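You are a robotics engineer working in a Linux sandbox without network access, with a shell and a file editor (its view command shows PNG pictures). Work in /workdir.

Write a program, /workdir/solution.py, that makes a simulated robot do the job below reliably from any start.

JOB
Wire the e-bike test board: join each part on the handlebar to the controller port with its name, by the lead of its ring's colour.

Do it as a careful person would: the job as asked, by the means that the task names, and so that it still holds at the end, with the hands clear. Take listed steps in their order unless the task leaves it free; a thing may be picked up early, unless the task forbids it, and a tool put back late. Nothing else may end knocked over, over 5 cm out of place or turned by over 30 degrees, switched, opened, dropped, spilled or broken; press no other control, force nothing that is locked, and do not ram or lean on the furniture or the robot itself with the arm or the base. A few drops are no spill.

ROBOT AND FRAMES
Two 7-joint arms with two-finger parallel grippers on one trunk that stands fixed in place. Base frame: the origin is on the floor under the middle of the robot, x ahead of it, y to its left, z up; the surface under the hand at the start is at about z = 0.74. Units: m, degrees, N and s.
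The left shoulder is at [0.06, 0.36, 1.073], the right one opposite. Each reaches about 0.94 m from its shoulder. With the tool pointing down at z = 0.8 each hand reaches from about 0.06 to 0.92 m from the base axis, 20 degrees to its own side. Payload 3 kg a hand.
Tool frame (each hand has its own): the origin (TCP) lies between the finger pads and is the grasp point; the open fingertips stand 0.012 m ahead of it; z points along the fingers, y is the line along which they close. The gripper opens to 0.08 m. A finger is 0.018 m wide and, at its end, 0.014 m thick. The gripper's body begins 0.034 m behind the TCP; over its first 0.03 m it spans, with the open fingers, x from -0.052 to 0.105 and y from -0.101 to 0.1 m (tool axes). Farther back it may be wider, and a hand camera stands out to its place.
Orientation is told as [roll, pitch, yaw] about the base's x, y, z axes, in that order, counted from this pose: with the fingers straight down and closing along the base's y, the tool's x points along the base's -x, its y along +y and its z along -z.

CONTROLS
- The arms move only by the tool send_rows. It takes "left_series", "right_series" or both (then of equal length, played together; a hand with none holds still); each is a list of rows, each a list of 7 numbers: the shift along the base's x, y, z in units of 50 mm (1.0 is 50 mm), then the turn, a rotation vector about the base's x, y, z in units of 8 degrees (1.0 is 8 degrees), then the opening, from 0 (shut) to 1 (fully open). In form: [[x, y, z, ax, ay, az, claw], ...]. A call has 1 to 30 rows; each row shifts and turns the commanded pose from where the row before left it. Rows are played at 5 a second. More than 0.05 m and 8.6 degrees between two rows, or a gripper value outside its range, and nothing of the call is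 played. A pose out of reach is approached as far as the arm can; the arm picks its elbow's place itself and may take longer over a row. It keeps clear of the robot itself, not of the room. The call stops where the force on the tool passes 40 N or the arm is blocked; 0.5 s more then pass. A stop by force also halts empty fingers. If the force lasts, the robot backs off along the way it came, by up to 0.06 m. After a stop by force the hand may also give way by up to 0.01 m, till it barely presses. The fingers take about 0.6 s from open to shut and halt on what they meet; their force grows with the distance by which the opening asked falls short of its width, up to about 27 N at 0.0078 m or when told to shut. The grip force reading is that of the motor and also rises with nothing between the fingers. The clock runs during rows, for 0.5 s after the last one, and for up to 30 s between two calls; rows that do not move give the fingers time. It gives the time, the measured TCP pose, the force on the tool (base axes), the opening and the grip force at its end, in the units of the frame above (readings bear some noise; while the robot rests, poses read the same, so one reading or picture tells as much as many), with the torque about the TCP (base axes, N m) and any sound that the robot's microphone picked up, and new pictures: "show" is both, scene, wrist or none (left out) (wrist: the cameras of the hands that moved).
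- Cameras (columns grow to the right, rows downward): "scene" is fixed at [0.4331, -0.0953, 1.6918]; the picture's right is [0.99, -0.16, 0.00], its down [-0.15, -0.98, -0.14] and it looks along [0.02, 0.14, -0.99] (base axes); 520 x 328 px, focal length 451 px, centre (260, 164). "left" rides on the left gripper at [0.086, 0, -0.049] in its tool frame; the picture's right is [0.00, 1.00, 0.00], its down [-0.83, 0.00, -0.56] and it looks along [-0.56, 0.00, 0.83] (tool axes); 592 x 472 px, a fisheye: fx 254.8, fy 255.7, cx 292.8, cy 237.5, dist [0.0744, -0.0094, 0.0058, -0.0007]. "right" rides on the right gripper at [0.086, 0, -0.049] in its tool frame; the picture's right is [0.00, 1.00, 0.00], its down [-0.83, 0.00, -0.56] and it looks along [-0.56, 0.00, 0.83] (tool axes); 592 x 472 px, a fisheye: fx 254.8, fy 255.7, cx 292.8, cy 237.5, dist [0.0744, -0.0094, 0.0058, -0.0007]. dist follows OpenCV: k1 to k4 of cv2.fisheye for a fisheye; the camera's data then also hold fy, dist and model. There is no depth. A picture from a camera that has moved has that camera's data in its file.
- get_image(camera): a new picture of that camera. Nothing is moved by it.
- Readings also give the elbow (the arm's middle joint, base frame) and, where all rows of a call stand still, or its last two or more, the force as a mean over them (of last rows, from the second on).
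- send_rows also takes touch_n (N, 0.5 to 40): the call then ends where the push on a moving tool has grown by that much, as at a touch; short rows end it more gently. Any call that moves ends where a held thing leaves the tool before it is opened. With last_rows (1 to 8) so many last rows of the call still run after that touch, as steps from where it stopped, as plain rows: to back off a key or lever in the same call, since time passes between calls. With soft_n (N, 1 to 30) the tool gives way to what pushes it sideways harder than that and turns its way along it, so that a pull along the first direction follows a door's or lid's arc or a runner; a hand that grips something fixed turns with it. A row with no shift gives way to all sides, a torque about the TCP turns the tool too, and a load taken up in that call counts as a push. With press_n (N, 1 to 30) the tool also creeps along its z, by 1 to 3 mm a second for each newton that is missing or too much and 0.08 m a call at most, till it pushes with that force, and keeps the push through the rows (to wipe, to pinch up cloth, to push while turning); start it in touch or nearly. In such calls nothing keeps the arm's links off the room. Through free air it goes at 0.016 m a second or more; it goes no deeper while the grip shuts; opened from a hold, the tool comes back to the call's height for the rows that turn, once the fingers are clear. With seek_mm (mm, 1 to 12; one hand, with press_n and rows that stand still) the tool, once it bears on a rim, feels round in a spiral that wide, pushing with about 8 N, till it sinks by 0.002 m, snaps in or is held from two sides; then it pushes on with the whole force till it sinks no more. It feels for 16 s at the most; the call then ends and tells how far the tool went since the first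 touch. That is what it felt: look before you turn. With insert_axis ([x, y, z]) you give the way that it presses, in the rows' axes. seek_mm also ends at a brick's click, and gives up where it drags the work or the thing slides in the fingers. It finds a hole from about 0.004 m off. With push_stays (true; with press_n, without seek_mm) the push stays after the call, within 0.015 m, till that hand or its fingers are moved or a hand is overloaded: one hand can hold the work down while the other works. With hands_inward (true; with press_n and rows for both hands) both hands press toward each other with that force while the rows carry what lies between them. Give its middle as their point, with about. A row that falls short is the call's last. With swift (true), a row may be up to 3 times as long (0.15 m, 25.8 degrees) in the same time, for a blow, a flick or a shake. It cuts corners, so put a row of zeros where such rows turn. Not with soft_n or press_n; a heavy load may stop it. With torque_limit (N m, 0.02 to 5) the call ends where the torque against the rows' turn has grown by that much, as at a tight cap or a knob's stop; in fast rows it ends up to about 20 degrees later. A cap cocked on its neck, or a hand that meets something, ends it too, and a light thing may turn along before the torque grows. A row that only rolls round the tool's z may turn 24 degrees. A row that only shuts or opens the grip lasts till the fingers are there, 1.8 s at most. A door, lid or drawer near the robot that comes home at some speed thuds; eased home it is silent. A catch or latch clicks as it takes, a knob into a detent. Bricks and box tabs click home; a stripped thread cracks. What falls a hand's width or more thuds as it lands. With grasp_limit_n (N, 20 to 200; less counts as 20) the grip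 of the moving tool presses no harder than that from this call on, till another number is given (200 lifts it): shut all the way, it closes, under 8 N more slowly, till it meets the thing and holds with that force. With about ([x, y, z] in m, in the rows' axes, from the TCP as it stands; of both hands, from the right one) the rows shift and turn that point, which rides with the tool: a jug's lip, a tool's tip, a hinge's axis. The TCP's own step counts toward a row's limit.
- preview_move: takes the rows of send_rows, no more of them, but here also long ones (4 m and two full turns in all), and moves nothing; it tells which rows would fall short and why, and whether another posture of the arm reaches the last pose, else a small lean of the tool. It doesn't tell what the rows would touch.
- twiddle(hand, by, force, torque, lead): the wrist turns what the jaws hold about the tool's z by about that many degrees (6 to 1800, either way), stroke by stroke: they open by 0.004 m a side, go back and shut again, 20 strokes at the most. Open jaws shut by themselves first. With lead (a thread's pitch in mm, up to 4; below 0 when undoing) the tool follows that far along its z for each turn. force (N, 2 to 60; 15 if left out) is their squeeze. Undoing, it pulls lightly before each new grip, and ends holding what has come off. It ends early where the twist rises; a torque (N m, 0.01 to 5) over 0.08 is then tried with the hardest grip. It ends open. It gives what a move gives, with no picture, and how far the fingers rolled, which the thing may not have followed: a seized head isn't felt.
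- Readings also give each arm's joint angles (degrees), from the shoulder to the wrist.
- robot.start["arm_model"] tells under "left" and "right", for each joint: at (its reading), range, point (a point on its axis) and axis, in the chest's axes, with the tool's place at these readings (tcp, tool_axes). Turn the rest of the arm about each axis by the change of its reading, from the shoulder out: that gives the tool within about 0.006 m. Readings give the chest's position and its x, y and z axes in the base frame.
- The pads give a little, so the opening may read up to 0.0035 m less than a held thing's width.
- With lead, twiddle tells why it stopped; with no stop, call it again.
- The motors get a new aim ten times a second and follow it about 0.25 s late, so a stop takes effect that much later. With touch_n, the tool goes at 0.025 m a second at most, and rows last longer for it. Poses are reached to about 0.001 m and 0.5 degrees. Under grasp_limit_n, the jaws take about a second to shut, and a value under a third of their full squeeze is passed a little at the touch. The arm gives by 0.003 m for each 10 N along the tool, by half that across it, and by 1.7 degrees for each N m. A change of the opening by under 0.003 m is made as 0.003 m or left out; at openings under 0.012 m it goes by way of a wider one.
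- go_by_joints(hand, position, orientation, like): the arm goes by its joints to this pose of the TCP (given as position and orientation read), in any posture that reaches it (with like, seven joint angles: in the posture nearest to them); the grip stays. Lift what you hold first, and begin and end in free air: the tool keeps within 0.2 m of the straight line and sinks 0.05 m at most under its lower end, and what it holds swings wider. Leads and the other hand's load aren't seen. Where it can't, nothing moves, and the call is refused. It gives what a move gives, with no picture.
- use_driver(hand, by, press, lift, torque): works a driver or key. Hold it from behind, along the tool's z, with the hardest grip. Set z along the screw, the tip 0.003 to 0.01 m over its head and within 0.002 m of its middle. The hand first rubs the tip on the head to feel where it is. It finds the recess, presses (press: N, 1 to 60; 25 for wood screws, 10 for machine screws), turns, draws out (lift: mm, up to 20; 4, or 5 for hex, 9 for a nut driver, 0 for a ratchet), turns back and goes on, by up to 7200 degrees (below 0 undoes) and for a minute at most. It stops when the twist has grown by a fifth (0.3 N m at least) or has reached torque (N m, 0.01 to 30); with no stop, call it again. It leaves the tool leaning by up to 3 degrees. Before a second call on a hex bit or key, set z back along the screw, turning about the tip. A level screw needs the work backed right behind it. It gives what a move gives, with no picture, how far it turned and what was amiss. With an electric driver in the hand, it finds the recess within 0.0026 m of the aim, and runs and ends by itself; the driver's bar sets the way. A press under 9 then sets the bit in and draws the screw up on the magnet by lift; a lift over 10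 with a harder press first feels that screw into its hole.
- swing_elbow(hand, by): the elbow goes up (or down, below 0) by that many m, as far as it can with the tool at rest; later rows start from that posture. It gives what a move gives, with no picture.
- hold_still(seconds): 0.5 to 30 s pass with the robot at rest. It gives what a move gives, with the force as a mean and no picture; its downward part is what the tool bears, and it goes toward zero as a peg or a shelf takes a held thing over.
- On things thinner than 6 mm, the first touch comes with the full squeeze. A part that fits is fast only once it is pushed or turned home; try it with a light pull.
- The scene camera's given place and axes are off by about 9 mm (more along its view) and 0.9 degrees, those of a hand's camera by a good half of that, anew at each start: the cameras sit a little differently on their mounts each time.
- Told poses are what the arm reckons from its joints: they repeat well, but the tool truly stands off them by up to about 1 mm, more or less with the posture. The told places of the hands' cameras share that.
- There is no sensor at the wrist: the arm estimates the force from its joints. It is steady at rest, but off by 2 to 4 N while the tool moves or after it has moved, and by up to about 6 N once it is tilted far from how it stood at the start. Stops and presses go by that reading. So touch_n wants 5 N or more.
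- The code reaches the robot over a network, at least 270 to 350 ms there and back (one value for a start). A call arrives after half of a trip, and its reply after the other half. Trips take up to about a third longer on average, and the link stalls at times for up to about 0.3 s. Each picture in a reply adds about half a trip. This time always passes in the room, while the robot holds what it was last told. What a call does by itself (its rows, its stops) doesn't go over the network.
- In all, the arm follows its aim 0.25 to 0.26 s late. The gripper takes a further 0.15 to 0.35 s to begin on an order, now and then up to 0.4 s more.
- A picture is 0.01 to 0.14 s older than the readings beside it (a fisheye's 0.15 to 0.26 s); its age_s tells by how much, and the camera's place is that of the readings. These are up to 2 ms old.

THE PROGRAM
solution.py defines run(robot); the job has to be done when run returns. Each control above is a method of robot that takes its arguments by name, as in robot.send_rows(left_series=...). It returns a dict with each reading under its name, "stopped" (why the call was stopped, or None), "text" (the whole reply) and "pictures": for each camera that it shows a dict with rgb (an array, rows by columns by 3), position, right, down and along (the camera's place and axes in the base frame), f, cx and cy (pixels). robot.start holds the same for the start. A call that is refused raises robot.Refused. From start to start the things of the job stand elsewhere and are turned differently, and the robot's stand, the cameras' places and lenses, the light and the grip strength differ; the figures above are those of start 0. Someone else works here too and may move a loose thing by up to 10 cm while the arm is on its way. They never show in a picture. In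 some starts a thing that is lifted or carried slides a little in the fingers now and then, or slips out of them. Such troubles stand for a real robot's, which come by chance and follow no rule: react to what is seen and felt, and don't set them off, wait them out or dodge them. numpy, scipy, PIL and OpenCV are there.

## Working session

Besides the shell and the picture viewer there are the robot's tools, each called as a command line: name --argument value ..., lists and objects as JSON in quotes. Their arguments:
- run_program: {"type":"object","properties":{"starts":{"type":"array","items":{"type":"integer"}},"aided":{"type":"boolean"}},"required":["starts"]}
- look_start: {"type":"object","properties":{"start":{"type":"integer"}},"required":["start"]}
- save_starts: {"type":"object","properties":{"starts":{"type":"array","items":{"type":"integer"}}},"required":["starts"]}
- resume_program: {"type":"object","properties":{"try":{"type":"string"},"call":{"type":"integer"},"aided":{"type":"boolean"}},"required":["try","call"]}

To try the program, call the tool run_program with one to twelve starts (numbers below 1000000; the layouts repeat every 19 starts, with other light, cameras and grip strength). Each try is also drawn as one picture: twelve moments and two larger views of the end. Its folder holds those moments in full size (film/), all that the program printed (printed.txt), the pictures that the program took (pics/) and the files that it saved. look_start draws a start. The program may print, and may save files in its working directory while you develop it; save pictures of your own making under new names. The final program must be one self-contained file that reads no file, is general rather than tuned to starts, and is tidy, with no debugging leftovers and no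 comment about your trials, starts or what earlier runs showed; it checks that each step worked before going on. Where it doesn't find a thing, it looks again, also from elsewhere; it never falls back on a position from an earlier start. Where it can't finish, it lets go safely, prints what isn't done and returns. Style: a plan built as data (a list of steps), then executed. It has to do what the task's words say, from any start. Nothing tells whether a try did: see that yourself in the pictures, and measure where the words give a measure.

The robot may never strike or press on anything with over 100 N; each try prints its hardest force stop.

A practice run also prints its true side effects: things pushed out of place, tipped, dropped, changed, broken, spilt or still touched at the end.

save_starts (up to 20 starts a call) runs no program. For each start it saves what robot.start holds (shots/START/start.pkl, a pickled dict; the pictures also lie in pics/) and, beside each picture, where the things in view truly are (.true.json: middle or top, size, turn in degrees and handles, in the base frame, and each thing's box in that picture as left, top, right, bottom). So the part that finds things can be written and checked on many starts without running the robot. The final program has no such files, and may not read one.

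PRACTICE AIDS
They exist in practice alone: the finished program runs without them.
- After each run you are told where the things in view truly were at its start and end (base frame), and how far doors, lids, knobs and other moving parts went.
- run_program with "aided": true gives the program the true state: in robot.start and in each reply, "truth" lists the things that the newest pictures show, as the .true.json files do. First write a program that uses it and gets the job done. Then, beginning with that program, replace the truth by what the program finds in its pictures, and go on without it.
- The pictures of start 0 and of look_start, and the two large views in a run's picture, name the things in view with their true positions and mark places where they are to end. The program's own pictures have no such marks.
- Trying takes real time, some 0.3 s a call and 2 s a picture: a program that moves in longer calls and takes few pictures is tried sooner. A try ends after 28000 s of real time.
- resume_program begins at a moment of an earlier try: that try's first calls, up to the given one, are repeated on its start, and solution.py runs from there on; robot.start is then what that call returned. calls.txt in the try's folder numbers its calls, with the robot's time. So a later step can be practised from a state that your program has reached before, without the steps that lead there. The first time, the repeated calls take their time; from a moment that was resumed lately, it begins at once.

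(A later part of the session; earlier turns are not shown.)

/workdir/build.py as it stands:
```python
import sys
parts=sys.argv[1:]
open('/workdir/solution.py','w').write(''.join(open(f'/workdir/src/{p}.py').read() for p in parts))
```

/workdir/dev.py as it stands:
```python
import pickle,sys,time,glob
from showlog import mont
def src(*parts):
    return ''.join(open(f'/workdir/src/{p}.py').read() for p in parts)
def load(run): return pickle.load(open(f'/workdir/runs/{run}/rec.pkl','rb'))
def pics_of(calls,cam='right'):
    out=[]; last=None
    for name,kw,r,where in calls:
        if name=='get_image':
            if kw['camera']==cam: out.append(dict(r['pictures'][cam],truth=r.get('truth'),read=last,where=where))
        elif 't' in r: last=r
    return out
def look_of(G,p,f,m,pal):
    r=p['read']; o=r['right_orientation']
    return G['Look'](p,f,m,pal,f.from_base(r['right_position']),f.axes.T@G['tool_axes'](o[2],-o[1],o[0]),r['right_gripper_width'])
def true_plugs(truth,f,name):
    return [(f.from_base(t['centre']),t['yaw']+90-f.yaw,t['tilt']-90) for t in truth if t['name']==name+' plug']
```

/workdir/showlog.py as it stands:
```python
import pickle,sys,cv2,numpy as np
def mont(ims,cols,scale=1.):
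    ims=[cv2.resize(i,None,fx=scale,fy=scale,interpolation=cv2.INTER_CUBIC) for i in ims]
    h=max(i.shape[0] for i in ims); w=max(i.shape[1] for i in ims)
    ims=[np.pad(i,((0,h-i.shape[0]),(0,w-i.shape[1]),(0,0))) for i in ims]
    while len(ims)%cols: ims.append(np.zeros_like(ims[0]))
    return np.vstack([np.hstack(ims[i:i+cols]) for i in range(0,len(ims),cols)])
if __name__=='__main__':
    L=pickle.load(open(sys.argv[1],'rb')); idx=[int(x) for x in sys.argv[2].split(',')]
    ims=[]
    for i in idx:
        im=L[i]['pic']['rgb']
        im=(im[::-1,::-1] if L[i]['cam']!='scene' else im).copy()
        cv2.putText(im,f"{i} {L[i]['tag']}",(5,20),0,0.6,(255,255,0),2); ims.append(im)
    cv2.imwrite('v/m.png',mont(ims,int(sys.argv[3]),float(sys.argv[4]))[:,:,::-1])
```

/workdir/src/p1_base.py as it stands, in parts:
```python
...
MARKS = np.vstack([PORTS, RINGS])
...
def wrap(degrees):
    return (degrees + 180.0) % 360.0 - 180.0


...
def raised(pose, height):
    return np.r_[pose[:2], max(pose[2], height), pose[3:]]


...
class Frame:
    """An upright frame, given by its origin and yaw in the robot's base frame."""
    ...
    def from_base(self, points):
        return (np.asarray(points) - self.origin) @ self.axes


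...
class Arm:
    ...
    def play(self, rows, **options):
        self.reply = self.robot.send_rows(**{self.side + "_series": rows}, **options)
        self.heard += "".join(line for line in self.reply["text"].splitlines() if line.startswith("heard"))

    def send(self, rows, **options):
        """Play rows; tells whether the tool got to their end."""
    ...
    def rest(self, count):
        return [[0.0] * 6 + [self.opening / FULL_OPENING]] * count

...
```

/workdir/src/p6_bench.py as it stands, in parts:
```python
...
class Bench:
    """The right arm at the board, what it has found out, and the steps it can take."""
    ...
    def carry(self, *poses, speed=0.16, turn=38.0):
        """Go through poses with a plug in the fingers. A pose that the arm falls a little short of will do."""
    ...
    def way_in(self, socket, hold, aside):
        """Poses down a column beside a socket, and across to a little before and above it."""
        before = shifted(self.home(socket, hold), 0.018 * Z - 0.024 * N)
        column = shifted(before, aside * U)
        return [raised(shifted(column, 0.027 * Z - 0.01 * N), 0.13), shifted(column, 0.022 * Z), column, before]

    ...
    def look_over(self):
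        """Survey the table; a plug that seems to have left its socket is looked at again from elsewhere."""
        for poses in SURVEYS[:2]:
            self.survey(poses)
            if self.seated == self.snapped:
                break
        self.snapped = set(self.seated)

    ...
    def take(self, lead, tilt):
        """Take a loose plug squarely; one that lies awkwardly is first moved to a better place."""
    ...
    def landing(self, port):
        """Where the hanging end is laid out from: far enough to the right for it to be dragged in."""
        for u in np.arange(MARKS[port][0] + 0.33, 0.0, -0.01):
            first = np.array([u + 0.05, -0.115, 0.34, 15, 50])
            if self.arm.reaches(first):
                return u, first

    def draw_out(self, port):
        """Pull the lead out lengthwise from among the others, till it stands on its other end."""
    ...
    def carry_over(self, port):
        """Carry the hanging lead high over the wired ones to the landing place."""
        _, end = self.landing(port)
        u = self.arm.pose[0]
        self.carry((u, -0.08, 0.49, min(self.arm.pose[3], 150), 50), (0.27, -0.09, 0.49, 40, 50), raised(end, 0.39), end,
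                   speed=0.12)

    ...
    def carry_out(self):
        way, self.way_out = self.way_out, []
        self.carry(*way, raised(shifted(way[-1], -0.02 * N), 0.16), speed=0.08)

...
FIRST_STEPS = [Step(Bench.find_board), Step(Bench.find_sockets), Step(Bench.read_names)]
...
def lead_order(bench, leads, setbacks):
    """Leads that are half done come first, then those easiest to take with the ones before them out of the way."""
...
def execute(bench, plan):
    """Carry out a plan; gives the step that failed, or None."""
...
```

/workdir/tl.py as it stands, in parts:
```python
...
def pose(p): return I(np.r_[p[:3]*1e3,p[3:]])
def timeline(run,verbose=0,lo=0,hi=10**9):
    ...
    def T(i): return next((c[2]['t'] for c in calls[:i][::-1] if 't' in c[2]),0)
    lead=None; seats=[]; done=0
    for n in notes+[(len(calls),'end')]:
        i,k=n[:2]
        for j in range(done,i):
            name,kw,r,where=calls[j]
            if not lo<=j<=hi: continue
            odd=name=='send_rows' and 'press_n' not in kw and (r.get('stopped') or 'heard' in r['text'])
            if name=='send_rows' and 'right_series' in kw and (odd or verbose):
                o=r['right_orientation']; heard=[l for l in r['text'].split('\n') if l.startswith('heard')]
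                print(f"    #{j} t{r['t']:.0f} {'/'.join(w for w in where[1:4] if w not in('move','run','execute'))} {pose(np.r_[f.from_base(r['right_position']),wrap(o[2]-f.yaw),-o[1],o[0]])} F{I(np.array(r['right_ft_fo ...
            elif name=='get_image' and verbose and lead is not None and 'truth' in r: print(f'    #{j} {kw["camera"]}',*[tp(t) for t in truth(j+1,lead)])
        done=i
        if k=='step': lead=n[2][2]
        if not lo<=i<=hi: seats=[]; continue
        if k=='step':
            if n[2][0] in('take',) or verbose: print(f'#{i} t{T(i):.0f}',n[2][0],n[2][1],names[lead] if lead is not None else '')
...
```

```bash
cd /workdir && python tl.py 039_start98 | cut -c1-170 | grep -v " sv " ; cat runs/039_start98/printed.txt; python tl.py 039_start109 0 120 145 | cut -c1-170; python tl.py 039_start110 0 220 240 | cut -c1-170
```

```text
   names [1 0 4 2 3] 0.94
#19 t30 take (2, 20.0) green
  #21 hover sq (151,-165,15,1,20) o22 c0.2 fit (157,-165,6,1,-1)0.68 true (157,-165,6,1,0)
    #21 t56 send/pick (150,-163,18,1,20,1) F(-1,-0,-1) w22.4  the force on the tool changed by as much as  
  #32 hold (6.4,11.3,p0) seen (12.2,p2) true (0.3,7.2,11.8) p2
  t5.4  #35 seek 4 end-want (0.4,-3.1,-3.1) NO 2s
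  #39 hold (6.2,12.2,p0) seen (13.0,p4) true (-0.8,5.4,12.3) p4
#60 t147 take (0, 20.0) orange
  #62 hover sq (217,-139,15,3,20) o22 c0.9 fit (228,-137,6,3,-0)0.90 true (228,-138,6,2,0)
    #62 t170 send/pick (217,-138,18,3,20,0) F(-1,-1,-0) w22.4  the force on the tool changed by as much as  
  #73 hold (12.1,11.6,p0) seen (12.1,p6) true (0.6,12.0,10.5) p6
  t4.4  #76 seek 1 end-want (0.4,-1.3,-3.7) NO 2s
  #80 hold (10.9,12.1,p0) seen (12.1,p4) true (0.2,9.3,10.5) p3
#101 t262 take (0, 20.0) orange
  #103 hover sq (-103,-154,15,174,20) o22 c5.0 fit (-108,-153,6,173,-0)0.91 true (-110,-153,7,173,0)
    #103 t287 send/pick (-102,-153,18,174,20,-0) F(1,1,4) w22.1  the force on the tool changed by as much as  
  #116 hold (7.1,11.7,p-0) seen (11.8,p3) true (0.4,7.2,11.2) p3
  t4.8  #119 seek 1 end-want (0.2,-2.1,-2.9) NO 2s
  #123 hold (6.5,11.8,p0) seen (12.0,p4) true (-0.1,5.6,10.9) p4
  t4.2  #126 seek 1 end-want (0.0,3.6,-1.0) SNAP 2s
#130 t350 take (0, 28.0) orange
  #141 hover sq (212,-110,16,7,28) o20 c1.7 fit (218,-110,6,7,-1)0.89 true (218,-110,7,7,0)
    #141 t379 send/pick (212,-109,19,7,28,-0) F(-2,-1,-1) w20.2  the force on the tool changed by as much as  
  #147 hold (6.1,12.2,p0) seen (12.2,p2) true (0.3,6.4,11.3) p1
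  t8.5  #151 seek 5 end-want (0.8,2.1,1.2) SNAP 2s
#155 t414 take (3, 20.0) blue
  #165 hover sq (138,-130,15,1,20) o20 c0.6 fit (144,-127,6,0,-1)0.78 true (145,-128,7,-0,0)
  #176 hold (7.2,11.5,p0) seen (11.4,p0) true (-0.3,7.6,11.4) p0
  t9.6  #180 seek 2 end-want (0.3,-1.7,-0.8) SNAP 2s
#184 t489 take (3, 28.0) blue
  #195 hover pinch (260,-144,15,247,15) o56 c3.3 fit (260,-147,6,7,0)0.86 true (260,-146,7,7,0)
  #211 hover sq (229,-164,16,31,28) o22 c0.0 fit (233,-161,6,32,-1)0.84 true (234,-160,6,32,0)
  #217 hold (5.8,9.8,p0) seen (9.5,p1) true (-0.1,6.0,9.3) p1
  t8.1  #221 seek 8 end-want (-0.3,-1.4,-0.5) SNAP 2s
#225 t593 take (2, 20.0) green
  #236 hover sq (249,-121,15,6,20) o20 c0.8 fit (255,-118,6,5,-1)0.80 true (255,-119,7,4,0)
  column -20
  #247 hold (6.6,9.7,p0) seen (10.2,p4) true (-0.3,7.2,9.1) p3
  t8.0  #250 seek 4 end-want (-1.1,-2.0,1.9) SNAP 8s
#253 t664 take (2, 28.0) green
  #264 hover pinch (326,-121,15,1,15) o26 c1.8 fit (323,-122,6,21,-1)0.90 true (323,-122,7,23,0)
  #280 hover sq (309,-151,16,10,28) o22 c0.0 fit (315,-149,6,11,-1)0.82 true (315,-149,6,11,0)
  #286 hold (6.8,8.7,p0) seen (8.7,p2) true (-0.3,6.6,7.6) p1
  t7.2  #289 seek 7 end-want (-0.5,-2.0,0.5) SNAP 2s
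#293 t749 take (1, 20.0) yellow
  #304 hover pinch (199,-39,15,-22,-20) o27 c1.9 fit (197,-38,6,-2,0)0.93 true (197,-38,7,-2,0)
  #320 hover sq (332,-139,15,-1,20) o22 c0.0 fit (338,-139,6,-2,-1)0.91 true (337,-139,7,-2,0)
  #331 hold (3.4,8.3,p-0) seen (8.6,p0) true (0.5,2.9,8.6) p0
  t10.8  #334 seek 0 end-want (-0.0,-0.9,0.6) SNAP 6s
#337 t853 take (1, 28.0) yellow
    #373 t925 send/withdraw (-80,-42,47,90,20,0) F(0,2,-2) w12.2  ['heard: pop']
  #385 hold (4.9,7.5,p-0) seen (7.6,p0) true (0.0,5.4,6.9) p0
  t7.0  #388 seek 0 end-want (0.2,-1.7,-0.1) SNAP 2s
#392 t973 take (1, 28.0) yellow
    #429 t1047 send/withdraw (-80,-44,48,90,20,-0) F(0,1,-1) w12.2  ['heard: pop']
  #441 hold (5.7,8.4,p0) seen (8.7,p2) true (0.1,5.7,8.0) p1
  t6.8  #444 seek 0 end-want (0.2,-1.3,0.1) SNAP 2s
#448 t1094 take (1, 28.0) yellow
  #459 hover sq (178,-132,16,11,28) o20 c0.4 fit (183,-129,6,12,-1)0.90 true (183,-129,7,12,0)
  #465 hold (6.0,8.9,p-0) seen (9.1,p3) true (-0.3,5.9,8.1) p3
  t6.8  #468 seek 6 end-want (-0.4,-1.4,-0.4) SNAP 2s
#472 t1145 take (4, 20.0) red
  #483 hover sq (352,-113,15,8,20) o22 c0.0 fit (358,-112,6,7,-1)0.80 true (358,-113,7,7,0)
  column 30
  #494 hold (6.8,9.1,p0) seen (9.1,p1) true (-0.1,6.4,7.9) p1
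  t5.6  #497 seek 3 end-want (-0.1,-0.0,0.1) SNAP 2s
#501 t1212 take (4, 28.0) red
  #512 hover sq (310,-125,16,9,28) o22 c0.0 fit (316,-124,6,8,-1)0.79 true (316,-124,7,8,0)
  #518 hold (5.3,9.6,p-0) seen (9.7,p1) true (0.3,5.7,9.7) p1
  t6.6  #521 seek 9 end-want (0.1,-1.2,-0.0) SNAP 2s
   pressed 5 [-0.  -1.1  0.7]
   pressed 6 [-0.2 -1.1  0.8]
   pressed 7 [ 0.3 -1.1  0.7]
   pressed 8 [ 0.3 -1.1  0.8]
   pressed 9 [ 0.2 -1.1  0.7]
Setback with the green lead (plug_in): the plug has shifted too far in the fingers.
Setback with the orange lead (plug_in): the plug has shifted too far in the fingers.
Setback with the yellow lead (take): no plug of it lies where the hand can take it.
Setback with the yellow lead (take): no plug of it lies where the hand can take it.
All five leads are wired.
real s 2776 cpu 108 sim 1360.8
  #124 sv 02022  found (157,-117,6,1,0)0.86 (-197,-117,6,179,0)0.79 true (-198,-118,5,180,0) (157,-118,5,-0,0)
  #126 hover sq (151,-117,15,1,20) o22 c1.0 fit (157,-118,6,0,-1)0.75 true (157,-118,5,-0,0)
    #126 t279 send/pick (152,-118,18,1,20,0) F(0,0,2) w21.8  the force on the tool changed by as much as  
  column -25
  #137 hold (5.4,10.9,p-0) seen (11.0,p0) true (0.4,6.3,12.2) p0
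  t6.2  #140 seek 2 end-want (0.1,-0.6,-1.1) SNAP 2s
#144 t320 take (3, 28.0) blue
  #222 sv 01001  found (178,-121,6,18,0)0.85 true (178,-122,7,18,-2)
  #224 hover sq (172,-123,16,18,28) o22 c0.2 fit (180,-121,6,19,-1)0.91 true (178,-122,7,18,-2)
    #224 t515 send/pick (172,-123,19,18,28,-0) F(1,1,3) w21.8  the force on the tool changed by as much as  
  #230 hold (5.6,11.9,p-0) seen (11.6,p-1) true (0.2,4.9,11.6) p-1
  t5.5  #233 seek 6 end-want (-0.2,-2.6,-2.9) NO 2s
  #237 hold (5.8,11.6,p0) seen (11.6,p6) true (0.3,3.9,11.4) p5
  t3.9  #240 seek 6 end-want (-0.2,3.0,-1.3) SNAP 2s
```

```bash
cd /workdir && cat st4.py; python st4.py runs/039* | cut -c1-200; cat src/x_lay3.py src/x_see.py xb.sh
```

```text
from tl import *
import glob
for run in sys.argv[1:]:
    run=run.replace('runs/','')
    st,calls,notes=load(run)
    fr=[n for n in notes if n[1]=='scene']; f=Frame(*fr[-1][3]); lead=None; first=True; out=[]
    for n in notes:
        i,k=n[:2]
        if k=='step': lead=n[2][2]; first=True; sock=n[2][1][0] if n[2][1] else None
        if k=='column': col=n[3]
        if k=='hold' and first and sock<5:
            first=False
            h,p,q=n[2:5]; c=calls[i-1][2]
            ts=sorted(true_plugs(c['truth'],f,names[lead]),key=lambda t:np.linalg.norm(t[0]-p[:3]))
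            out.append(f"s{sock} c{col*1e3:.0f} p{ts[0][2]:.0f} "+(I(np.r_[(ts[1][0]-ts[0][0]*(1,0,0))*1e3,wrap(ts[1][1]),ts[1][2]]) if len(ts)>1 else '-'))
    print(run[9:],' | '.join(out))
102 s4 c0 p0 (257,-127,8,10,0) | s2 c-20 p2 (241,-145,8,14,0) | s1 c0 p0 (257,-140,8,8,0) | s0 c0 p3 (259,-139,8,8,0) | s3 c-60 p4 (206,-119,8,36,0)
106 s4 c0 p0 (22,-263,-150,-96,-82) | s4 c0 p0 (256,-155,7,5,0) | s1 c0 p0 (258,-113,8,4,-8) | s2 c-20 p0 (240,-131,7,16,0) | s0 c0 p0 (267,-140,7,8,0) | s3 c-55 p0 (208,-142,7,26,0)
109 s4 c0 p0 (264,-141,6,-3,0) | s1 c0 p0 (258,-134,6,12,0) | s2 c-25 p0 (235,-144,6,13,0) | s0 c0 p1 (247,-133,6,13,0) | s3 c-55 p1 (208,-142,6,26,0)
110 s2 c0 p8 (262,-127,7,8,0) | s1 c0 p0 (254,-128,7,8,0) | s4 c-15 p1 (244,-124,7,12,0) | s0 c0 p0 (260,-123,7,16,-1) | s3 c30 p2 (277,-124,7,11,0)
111 s4 c0 p0 (-23,-256,-146,-112,-76) | s4 c0 p0 (259,-119,6,15,0) | s1 c0 p2 (260,-138,6,9,0) | s2 c-20 p0 (242,-137,6,13,0) | s0 c0 p1 (257,-125,6,13,0) | s3 c-60 p0 (207,-125,6,33,0)
113 s4 c0 p0 (257,-128,7,10,0) | s1 c0 p0 (259,-136,7,11,0) | s2 c-20 p0 (22,-252,-147,-90,-76) | s2 c-15 p0 (242,-124,7,16,0) | s0 c0 p1 (257,-132,7,11,0) | s3 c-55 p2 (240,-147,7,26,0)
98 s4 c0 p2 (259,-128,7,13,0) | s1 c0 p6 (252,-111,7,6,-1) | s1 c0 p3 (259,-111,7,6,0) | s2 c0 p0 (261,-146,7,6,0) | s4 c-20 p3 (243,-122,7,18,0) | s0 c0 p0 (1,-253,-147,-96,-81) | s0 c0 p0 (-12,-257,
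99 s4 c0 p1 (260,-124,6,13,0) | s1 c0 p0 (260,-125,6,13,0) | s2 c-20 p1 (243,-122,6,10,0) | s0 c0 p0 (250,-132,6,14,0) | s3 c-55 p0 (210,-129,6,30,0)

def note(*a): pass
def run(robot):
    b = Bench(robot); arm = b.arm; f = arm.frame = Frame((0.609, 0.0206, 0.7409), -45.05); arm.opening = 0.0
    def show():
        r = robot.get_image(camera='scene'); truth = r['truth']
        ps = [(f.from_base(t['centre']), wrap(t['yaw'] + 135), t['tilt'] - 90) for t in truth if t['name'] == 'green plug']
        ps.sort(key=lambda p: np.linalg.norm(p[0] - arm.pose[:3]))
        return 'P%d ' % ps[0][2] + ' '.join('%d,%d,%d h%d p%d' % (*(p[0] * 1e3), p[1], p[2]) for p in ps[1:])
    u, end = b.landing(4); up = 0.08
    def lay(stop, z=0.15, h=140):
        b.carry((up, -0.05, 0.2, 90, 20), (up + 0.06, -0.05, 0.40, 70, 50), (up + 0.1, -0.1, 0.345, 15, 50), end)
        b.carry(raised(end, 0.372), speed=0.03)
        b.carry((u + 0.035, -0.085, 0.366, 50, 50), (u, -0.07, 0.358, 90, 50), speed=0.04)
        b.carry((u - 0.11, -0.06, 0.34, 120, 45), (u - 0.22, -0.065, 0.27, h, 30), (u - 0.31, -0.065, 0.18, h, 20),
                (stop, -0.065, z, h, 20), speed=0.11)
        return show()
    def down(col):
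        b.carry((col, -0.055, 0.15, 90, 20), (col, -0.045, 0.088, 90, 20)); return show()
    def last(col):
        b.carry((col, -0.045, 0.065, 90, 20), (0.081, -0.045, 0.065, 90, 20), (0.081, -0.045, 0.048, 90, 20), speed=0.06); a = show()
        arm.play(arm.rest(3)); return a + ' | ' + show()
    for i in range(3):
        arm.play(arm.rest(10)); print(show())
    print(down(0.065), '|', last(0.065))

def note(*a): pass
def run(robot):
    f = None
    for i in range(6):
        truth = robot.get_image(camera='scene')['truth']
        if f is None:
            ring = [t for t in truth if 'plug' not in t['name']]
            print([(t['name'], np.round(t['centre'],3).tolist()) for t in ring][:2])
            f = Frame((0.609, 0.0206, 0.7409), -45.0)
        ps = [(f.from_base(t['centre']), wrap(t['yaw'] + 135), t['tilt'] - 90) for t in truth if t['name'] == "green" + ' plug']
        print(' '.join('%d,%d,%d h%d p%d' % (*(p[0] * 1e3), p[1], p[2]) for p in ps))
python build.py "$@" && sed -i 's/model = robot.start\["arm_model"\]\[side\]/model = {"point": [[0.06, -0.36, 0]]}/' solution.py
```

```bash
cd /workdir && python tl.py 039_start106 1 19 34 | cut -c1-200; python tl.py 039_start111 1 19 34 | cut -c1-200; ls runs/039_start106/film; sed -n 20,36p runs/039_start106/calls.txt | cut -c1-150
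```

```text
  #19 sv 22222  
#19 t31 take (2, 20.0) green
    #19 t47 send/travel (175,-189,70,-4,20,0) F(-2,-1,-1) w22.1  
    #20 right (-176,-169,6,177,0) (179,-189,6,-3,0)
  #21 hover sq (175,-189,15,-4,20) o22 c0.0 fit (179,-191,6,-3,-1)0.72 true (179,-189,6,-3,0)
    #21 t51 send/pick (175,-191,15,-4,20,0) F(-1,-1,-1) w22.1  
    #22 t53 send/grip/close_on (175,-190,15,-4,20,0) F(-1,-1,-0) w12.0  
#23 t53 draw_out (4,) green
    #23 t58 send/carry (460,-115,340,15,50,0) F(1,-1,-2) w12.0  
#24 t58 lay_tail (4,) green
    #24 t60 send/carry (460,-114,372,15,50,0) F(0,-0,-1) w12.0  
    #25 t63 send/carry (411,-69,358,90,50,0) F(-0,0,0) w12.0  
    #26 t69 send/carry (32,-64,150,140,20,0) F(-0,-0,-1) w12.0  
    #27 t70 send/lay_tail (32,-65,150,140,20,0) F(-1,0,-1) w12.0  
    #28 t73 send/carry (70,-65,130,135,20,0) F(-1,0,0) w12.0  
#29 t73 bring (4,) green
    #29 t76 send/carry (80,-43,88,90,20,0) F(-0,0,-1) w12.0  
    #30 t78 send/carry (80,-44,66,90,20,0) F(0,0,-0) w12.0  
#31 t78 plug_in (4,) green
    #31 right (102,-263,-150,-96,-82) (80,-40,58,90,0)
  #32 hold (6.3,8.2,p0) seen (9.1,p0) true (0.0,4.1,7.5) p0
    #32 t81 send/carry (79,-35,49,90,20,0) F(-1,-0,-0) w12.0  
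    #33 t84 push/push_home/plug_in (78,-23,48,90,20,0) F(-5,-9,0) w12.0  
  t3.1    #34 t86 push/push_home/plug_in (78,-18,48,90,19,0) F(-7,-24,5) w12.0  ['heard: snap']
  #19 sv 22222  
#19 t31 take (2, 20.0) green
    #19 t43 send/travel (145,-197,70,-0,20,0) F(-1,-0,0) w21.8  
    #20 right (-203,-200,5,180,0) (153,-199,5,-0,0)
  #21 hover sq (146,-198,15,-0,20) o22 c0.0 fit (151,-199,6,-0,-1)0.76 true (153,-199,5,-0,0)
    #21 t47 send/pick (145,-199,15,-0,20,0) F(0,-1,1) w21.8  
    #22 t49 send/grip/close_on (145,-199,15,-0,20,0) F(0,-1,1) w11.8  
#23 t49 draw_out (4,) green
    #23 t53 send/carry (460,-115,340,15,50,-0) F(-2,-1,-0) w11.8  
#24 t53 lay_tail (4,) green
    #24 t56 send/carry (460,-115,372,15,50,-0) F(-1,-1,-1) w11.8  
    #25 t59 send/carry (410,-71,358,90,50,0) F(-1,-1,0) w11.8  
    #26 t65 send/carry (32,-65,150,140,20,0) F(-1,-0,-0) w11.8  
    #27 t66 send/lay_tail (32,-65,150,140,20,0) F(-0,-0,-0) w11.8  
    #28 t69 send/carry (70,-65,130,135,20,0) F(-2,0,-1) w11.8  
#29 t69 bring (4,) green
    #29 t73 send/carry (81,-44,88,91,20,0) F(-1,-0,-0) w11.8  
    #30 t74 send/carry (81,-45,66,90,20,0) F(-1,-2,0) w11.8  
#31 t74 plug_in (4,) green
    #31 right (58,-256,-146,-112,-76) (81,-38,57,90,0)
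  #32 hold (6.4,8.2,p0) seen (8.6,p0) true (0.3,6.4,9.4) p0
    #32 t77 send/carry (80,-35,48,90,20,0) F(-1,-1,0) w11.8  
    #33 t80 push/push_home/plug_in (80,-26,49,90,19,0) F(-3,-8,3) w11.8  
  t6.1    #34 t82 push/push_home/plug_in (80,-21,48,90,19,0) F(-5,-25,7) w11.8  ['heard: snap']
00_0s.png
01_47s.png
02_76s.png
03_116s.png
04_150s.png
05_218s.png
06_277s.png
07_390s.png
08_488s.png
09_676s.png
10_794s.png
11_890s.png
20 46.9 s send_rows
21 47.2 s get_image
22 51.2 s send_rows
23 53.2 s send_rows
24 57.5 s send_rows
25 60.0 s send_rows
26 63.2 s send_rows
27 68.7 s send_rows
28 70.5 s send_rows
29 72.8 s send_rows
30 76.5 s send_rows
31 78.1 s send_rows
32 78.5 s get_image
33 80.9 s send_rows
34 83.8 s send_rows
35 85.8 s send_rows
36 88.5 s send_rows
```

```bash
cd /workdir && cat > src/x_lay4.py <<'E'

def note(*a): pass
def run(robot):
    b = Bench(robot); arm = b.arm; f = arm.frame = Frame((0.57349,0.05433,0.73968), -44.94); arm.opening = 0.0
    def show(tag):
        r = robot.get_image(camera='scene'); truth = r['truth']
        ps = [(f.from_base(t['centre']), wrap(t['yaw'] + 135), t['tilt'] - 90) for t in truth if t['name'] == 'green plug']
        ps.sort(key=lambda p: np.linalg.norm(p[0] - arm.pose[:3]))
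        print(tag, 'P%d ' % ps[0][2] + ' '.join('%d,%d,%d h%d p%d' % (*(p[0] * 1e3), p[1], p[2]) for p in ps[1:]))
    show('end of drag'); arm.send(arm.rest(5)); show('rest')
    b.carry((0.07, -0.065, 0.13, 135, 20), speed=0.05); show('slack')
    for p in [(0.075,-0.06,0.13,115,20),(0.08,-0.055,0.13,90,20),(0.08,-0.05,0.11,90,20),(0.08,-0.044,0.088,90,20),(0.08,-0.044,0.066,90,20)]:
        b.carry(p, speed=0.1, turn=25); show(str(p[2:4]))
    arm.send(arm.rest(8)); show('rest')
E
sh xb.sh p1_base p2_board p3_read p4_leads p5_grasp p6_bench x_lay4
```

```text
(no output)
```

resume_program --try "039_start106" --call 27 --aided true

```text
start 106: the program ran to its end; ended at 90 s after 17 calls; force stops 0; side effects: eb green lead b is still touched; picture: runs/040_start106/film.png
truly, at the start (base frame, m): orange lead middle [0.551, -0.101, 0.743]; orange plug middle [0.412, 0.01, 0.746], turned 51.0 degrees; orange plug middle [0.69, -0.212, 0.746], turned -129.0 degrees; yellow lead middle [0.541, 0.04, 0.743]; yellow plug middle [0.417, 0.168, 0.746], turned 44.0 degrees; yellow plug middle [0.664, -0.087, 0.746], turned -136.0 degrees; green lead middle [0.449, -0.073, 0.743]; green plug middle [0.33, 0.059, 0.746], turned 42.0 degrees; green plug middle [0.567, -0.206, 0.746], turned -138.0 degrees; blue lead middle [0.489, -0.032, 0.744]; blue plug middle [0.364, 0.093, 0.746], turned 45.0 degrees; blue plug middle [0.615, -0.158, 0.747], turned -135.0 degrees; red lead middle [0.596, -0.073, 0.743]; red plug middle [0.454, 0.035, 0.746], turned 53.0 degrees; red plug middle [0.738, -0.18, 0.746], turned -127.0 degrees
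truly, at the end (base frame, m): orange lead middle [0.551, -0.101, 0.743]; orange plug middle [0.412, 0.01, 0.746], turned 51.0 degrees; orange plug middle [0.69, -0.212, 0.746], turned -129.0 degrees; yellow lead middle [0.541, 0.04, 0.743]; yellow plug middle [0.417, 0.168, 0.746], turned 44.0 degrees; yellow plug middle [0.664, -0.087, 0.746], turned -136.0 degrees; green lead middle [0.592, -0.165, 0.758]; green plug middle [0.699, -0.293, 0.747], turned -132.0 degrees; green plug middle [0.602, -0.03, 0.798], turned -45.0 degrees; blue lead middle [0.489, -0.032, 0.744]; blue plug middle [0.364, 0.093, 0.746], turned 45.0 degrees; blue plug middle [0.615, -0.158, 0.747], turned -135.0 degrees; red lead middle [0.596, -0.073, 0.743]; red plug middle [0.454, 0.035, 0.746], turned 53.0 degrees; red plug middle [0.738, -0.18, 0.746], turned -127.0 degrees
end of drag P0 339,-133,11 h-8 p-24
rest P0 339,-133,11 h-8 p-24
slack P0 380,-150,11 h-11 p-24
(0.13, 115) P0 358,-154,7 h1 p0
(0.13, 90) P0 334,-158,7 h3 p0
(0.11, 90) P0 334,-158,7 h3 p0
(0.088, 90) P0 334,-157,7 h3 p0
(0.066, 90) P0 334,-157,7 h3 p0
rest P0 334,-157,7 h3 p0
```

```bash
cd /workdir && cat > src/x_see2.py <<'E'

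def note(*a): pass
def run(robot):
    b = Bench(robot); arm = b.arm; f = arm.frame = Frame((0.57349,0.05433,0.73968), -44.94); arm.opening = 0.0
    def show(tag):
        r = robot.get_image(camera='scene'); truth = r['truth']
        ps = [(f.from_base(t['centre']), wrap(t['yaw'] + 135), t['tilt'] - 90) for t in truth if t['name'] == 'green plug']
        ps.sort(key=lambda p: np.linalg.norm(p[0] - arm.pose[:3]))
        print(tag, (arm.pose*[1e3,1e3,1e3,1,1]).round(), 'P%d ' % ps[0][2] + ' '.join('%d,%d,%d h%d p%d' % (*(p[0] * 1e3), p[1], p[2]) for p in ps[1:]))
    show('now')
    rows = ROWS
    for k in range(0, len(rows), 2):
        arm.play(rows[k:k+2]); show(k)
    for k in range(2):
        arm.play(arm.rest(2)); show('rest')
E
python - <<'E'
from dev import *
import numpy as np
st,calls,notes=load('039_start106')
rows=calls[29][1]['right_series']+calls[30][1]['right_series']
print(len(calls[29][1]['right_series'])); print(np.round(np.array(rows)*[50,50,50,8,8,8,1],1))
open('src/x_see2.py','a').write('\nROWS = '+repr([[round(v,4) for v in r] for r in rows])+'\n')
E
sh xb.sh p1_base p2_board p3_read p4_leads p5_grasp p6_bench x_see2
```

```text
14
[[  0.8   0.    0.   -0.   -0.   -2.3   0. ]
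 [  1.5   0.1   0.    0.   -0.   -4.6   0. ]
 [  1.5   0.1   0.   -0.    0.   -4.6   0. ]
 [  1.5   0.1   0.   -0.    0.   -4.6   0. ]
 [  1.5   0.1   0.   -0.   -0.   -4.6   0. ]
 [  1.5   0.1   0.    0.    0.   -4.6   0. ]
 [  1.5   0.1   0.   -0.   -0.   -4.6   0. ]
 [  1.5   0.1   0.   -0.    0.   -4.6   0. ]
 [  1.5   0.1   0.   -0.    0.   -4.6   0. ]
 [  1.5   0.1   0.    0.   -0.   -4.6   0. ]
 [  2.8   2.5 -14.7   0.   -0.   -0.9   0. ]
 [  3.1   3.1 -18.1   0.    0.    0.    0. ]
 [  1.5   1.5  -9.    0.    0.    0.    0. ]
 [  0.    0.    0.    0.    0.    0.    0. ]
 [  0.    0.   -5.5   0.    0.    0.    0. ]
 [  0.    0.  -11.    0.    0.    0.    0. ]
 [  0.    0.   -5.5   0.    0.    0.    0. ]
 [  0.    0.    0.    0.    0.    0.    0. ]]
```

resume_program --try "039_start106" --call 29 --aided true

```text
start 106: the program ran to its end; ended at 93 s after 23 calls; force stops 0; side effects: eb green lead b is still touched; picture: runs/041_start106/film.png
truly, at the start (base frame, m): orange lead middle [0.551, -0.101, 0.743]; orange plug middle [0.412, 0.01, 0.746], turned 51.0 degrees; orange plug middle [0.69, -0.212, 0.746], turned -129.0 degrees; yellow lead middle [0.541, 0.04, 0.743]; yellow plug middle [0.417, 0.168, 0.746], turned 44.0 degrees; yellow plug middle [0.664, -0.087, 0.746], turned -136.0 degrees; green lead middle [0.449, -0.073, 0.743]; green plug middle [0.33, 0.059, 0.746], turned 42.0 degrees; green plug middle [0.567, -0.206, 0.746], turned -138.0 degrees; blue lead middle [0.489, -0.032, 0.744]; blue plug middle [0.364, 0.093, 0.746], turned 45.0 degrees; blue plug middle [0.615, -0.158, 0.747], turned -135.0 degrees; red lead middle [0.596, -0.073, 0.743]; red plug middle [0.454, 0.035, 0.746], turned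 53.0 degrees; red plug middle [0.738, -0.18, 0.746], turned -127.0 degrees
truly, at the end (base frame, m): orange lead middle [0.551, -0.101, 0.743]; orange plug middle [0.412, 0.01, 0.746], turned 51.0 degrees; orange plug middle [0.69, -0.212, 0.746], turned -129.0 degrees; yellow lead middle [0.541, 0.04, 0.743]; yellow plug middle [0.417, 0.168, 0.746], turned 44.0 degrees; yellow plug middle [0.664, -0.087, 0.746], turned -136.0 degrees; green lead middle [0.587, -0.167, 0.758]; green plug middle [0.69, -0.298, 0.747], turned -132.0 degrees; green plug middle [0.602, -0.03, 0.798], turned -45.0 degrees; blue lead middle [0.489, -0.032, 0.744]; blue plug middle [0.364, 0.093, 0.746], turned 45.0 degrees; blue plug middle [0.615, -0.158, 0.747], turned -135.0 degrees; red lead middle [0.596, -0.073, 0.743]; red plug middle [0.454, 0.035, 0.746], turned 53.0 degrees; red plug middle [0.738, -0.18, 0.746], turned -127.0 degrees
now [ 70. -65. 130. 135.  20.] P0 380,-148,11 h-8 p-24
0 [ 71. -63. 129. 128.  20.] P0 378,-154,11 h-14 p-24
2 [ 74. -61. 130. 119.  20.] P0 370,-165,11 h-16 p-24
4 [ 75. -58. 130. 110.  20.] P0 347,-167,7 h1 p0
6 [ 79. -56. 130. 100.  20.] P0 340,-167,7 h0 p0
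8 [ 80. -54. 130.  91.  20.] P0 331,-169,7 h0 p0
10 [ 80. -46.  97.  90.  20.] P0 331,-168,7 h1 p0
12 [ 79. -44.  88.  90.  20.] P0 331,-168,7 h1 p0
14 [ 80. -44.  72.  90.  20.] P0 331,-167,7 h3 p0
16 [ 80. -44.  66.  90.  20.] P0 331,-167,7 h3 p0
rest [ 80. -44.  66.  90.  20.] P0 331,-167,7 h3 p0
rest [ 80. -44.  66.  90.  20.] P0 331,-167,7 h3 p0
```

```bash
cd /workdir && cat > src/x_lay5.py <<'E'

def note(*a): pass
def run(robot):
    b = Bench(robot); arm = b.arm
    if execute(b, FIRST_STEPS): return
    b.look_over(); f = arm.frame
    lead = lead_order(b, range(5), [0] * 5)[0]; name = b.palette.names[lead]
    out = open('lay.txt', 'w')
    def show():
        truth = robot.get_image(camera='scene')['truth']
        ps = [(f.from_base(t['centre']), wrap(t['yaw'] + 90 - f.yaw), t['tilt'] - 90) for t in truth if t['name'] == name + ' plug']
        ps.sort(key=lambda p: np.linalg.norm(p[0] - arm.pose[:3]))
        return [[round(v) for v in (*(p[0] * 1e3), p[1], p[2])] for p in ps]
    b.take(lead, 20.0); b.draw_out(4)
    rng = np.random.default_rng(int(abs(f.origin[0]) * 1e6)); k0 = rng.integers(4); port = 4
    for k in range(12):
        v = (k + k0) % 4
        u, end = b.landing(port); column = MARKS[port][0]
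        b.carry(raised(end, 0.372), speed=0.03)
        b.carry((u + 0.035, -0.085, 0.366, 50, 50), (u, -0.07, 0.358, 90, 50), speed=0.04)
        L, H = [(20, 140), (35, 140), (48, 140), (40, 120)][v]
        b.carry((u - 0.11, -0.06, 0.34, min(H, 120), max(45, L)), (u - 0.22, -0.065, 0.27, H, max(30, L)), (u - 0.31, -0.065, 0.18, H, L),
                (min(u - 0.33, column - 0.048), -0.065, 0.15, H, L), speed=0.11)
        arm.send(arm.rest(5))
        b.carry((column - 0.01, -0.065, 0.13, H - 5, L), speed=0.05)
        a = show()
        way = b.way_in(port, b.hold, 0.0); way[0][4] = L
        b.carry(*way[:2], speed=0.1, turn=25.0)
        b.way_out = b.way_in(port, b.hold, 0.0)[::-1]
        b.carry(*way[2:], speed=0.06); arm.send(arm.rest(2))
        print([k, v, port, a, show()], file=out, flush=True)
        port = int(rng.integers(5))
        b.carry_out(); b.carry_over(port)
E
python build.py p1_base p2_board p3_read p4_leads p5_grasp p6_bench x_lay5
```

```text
(no output)
```

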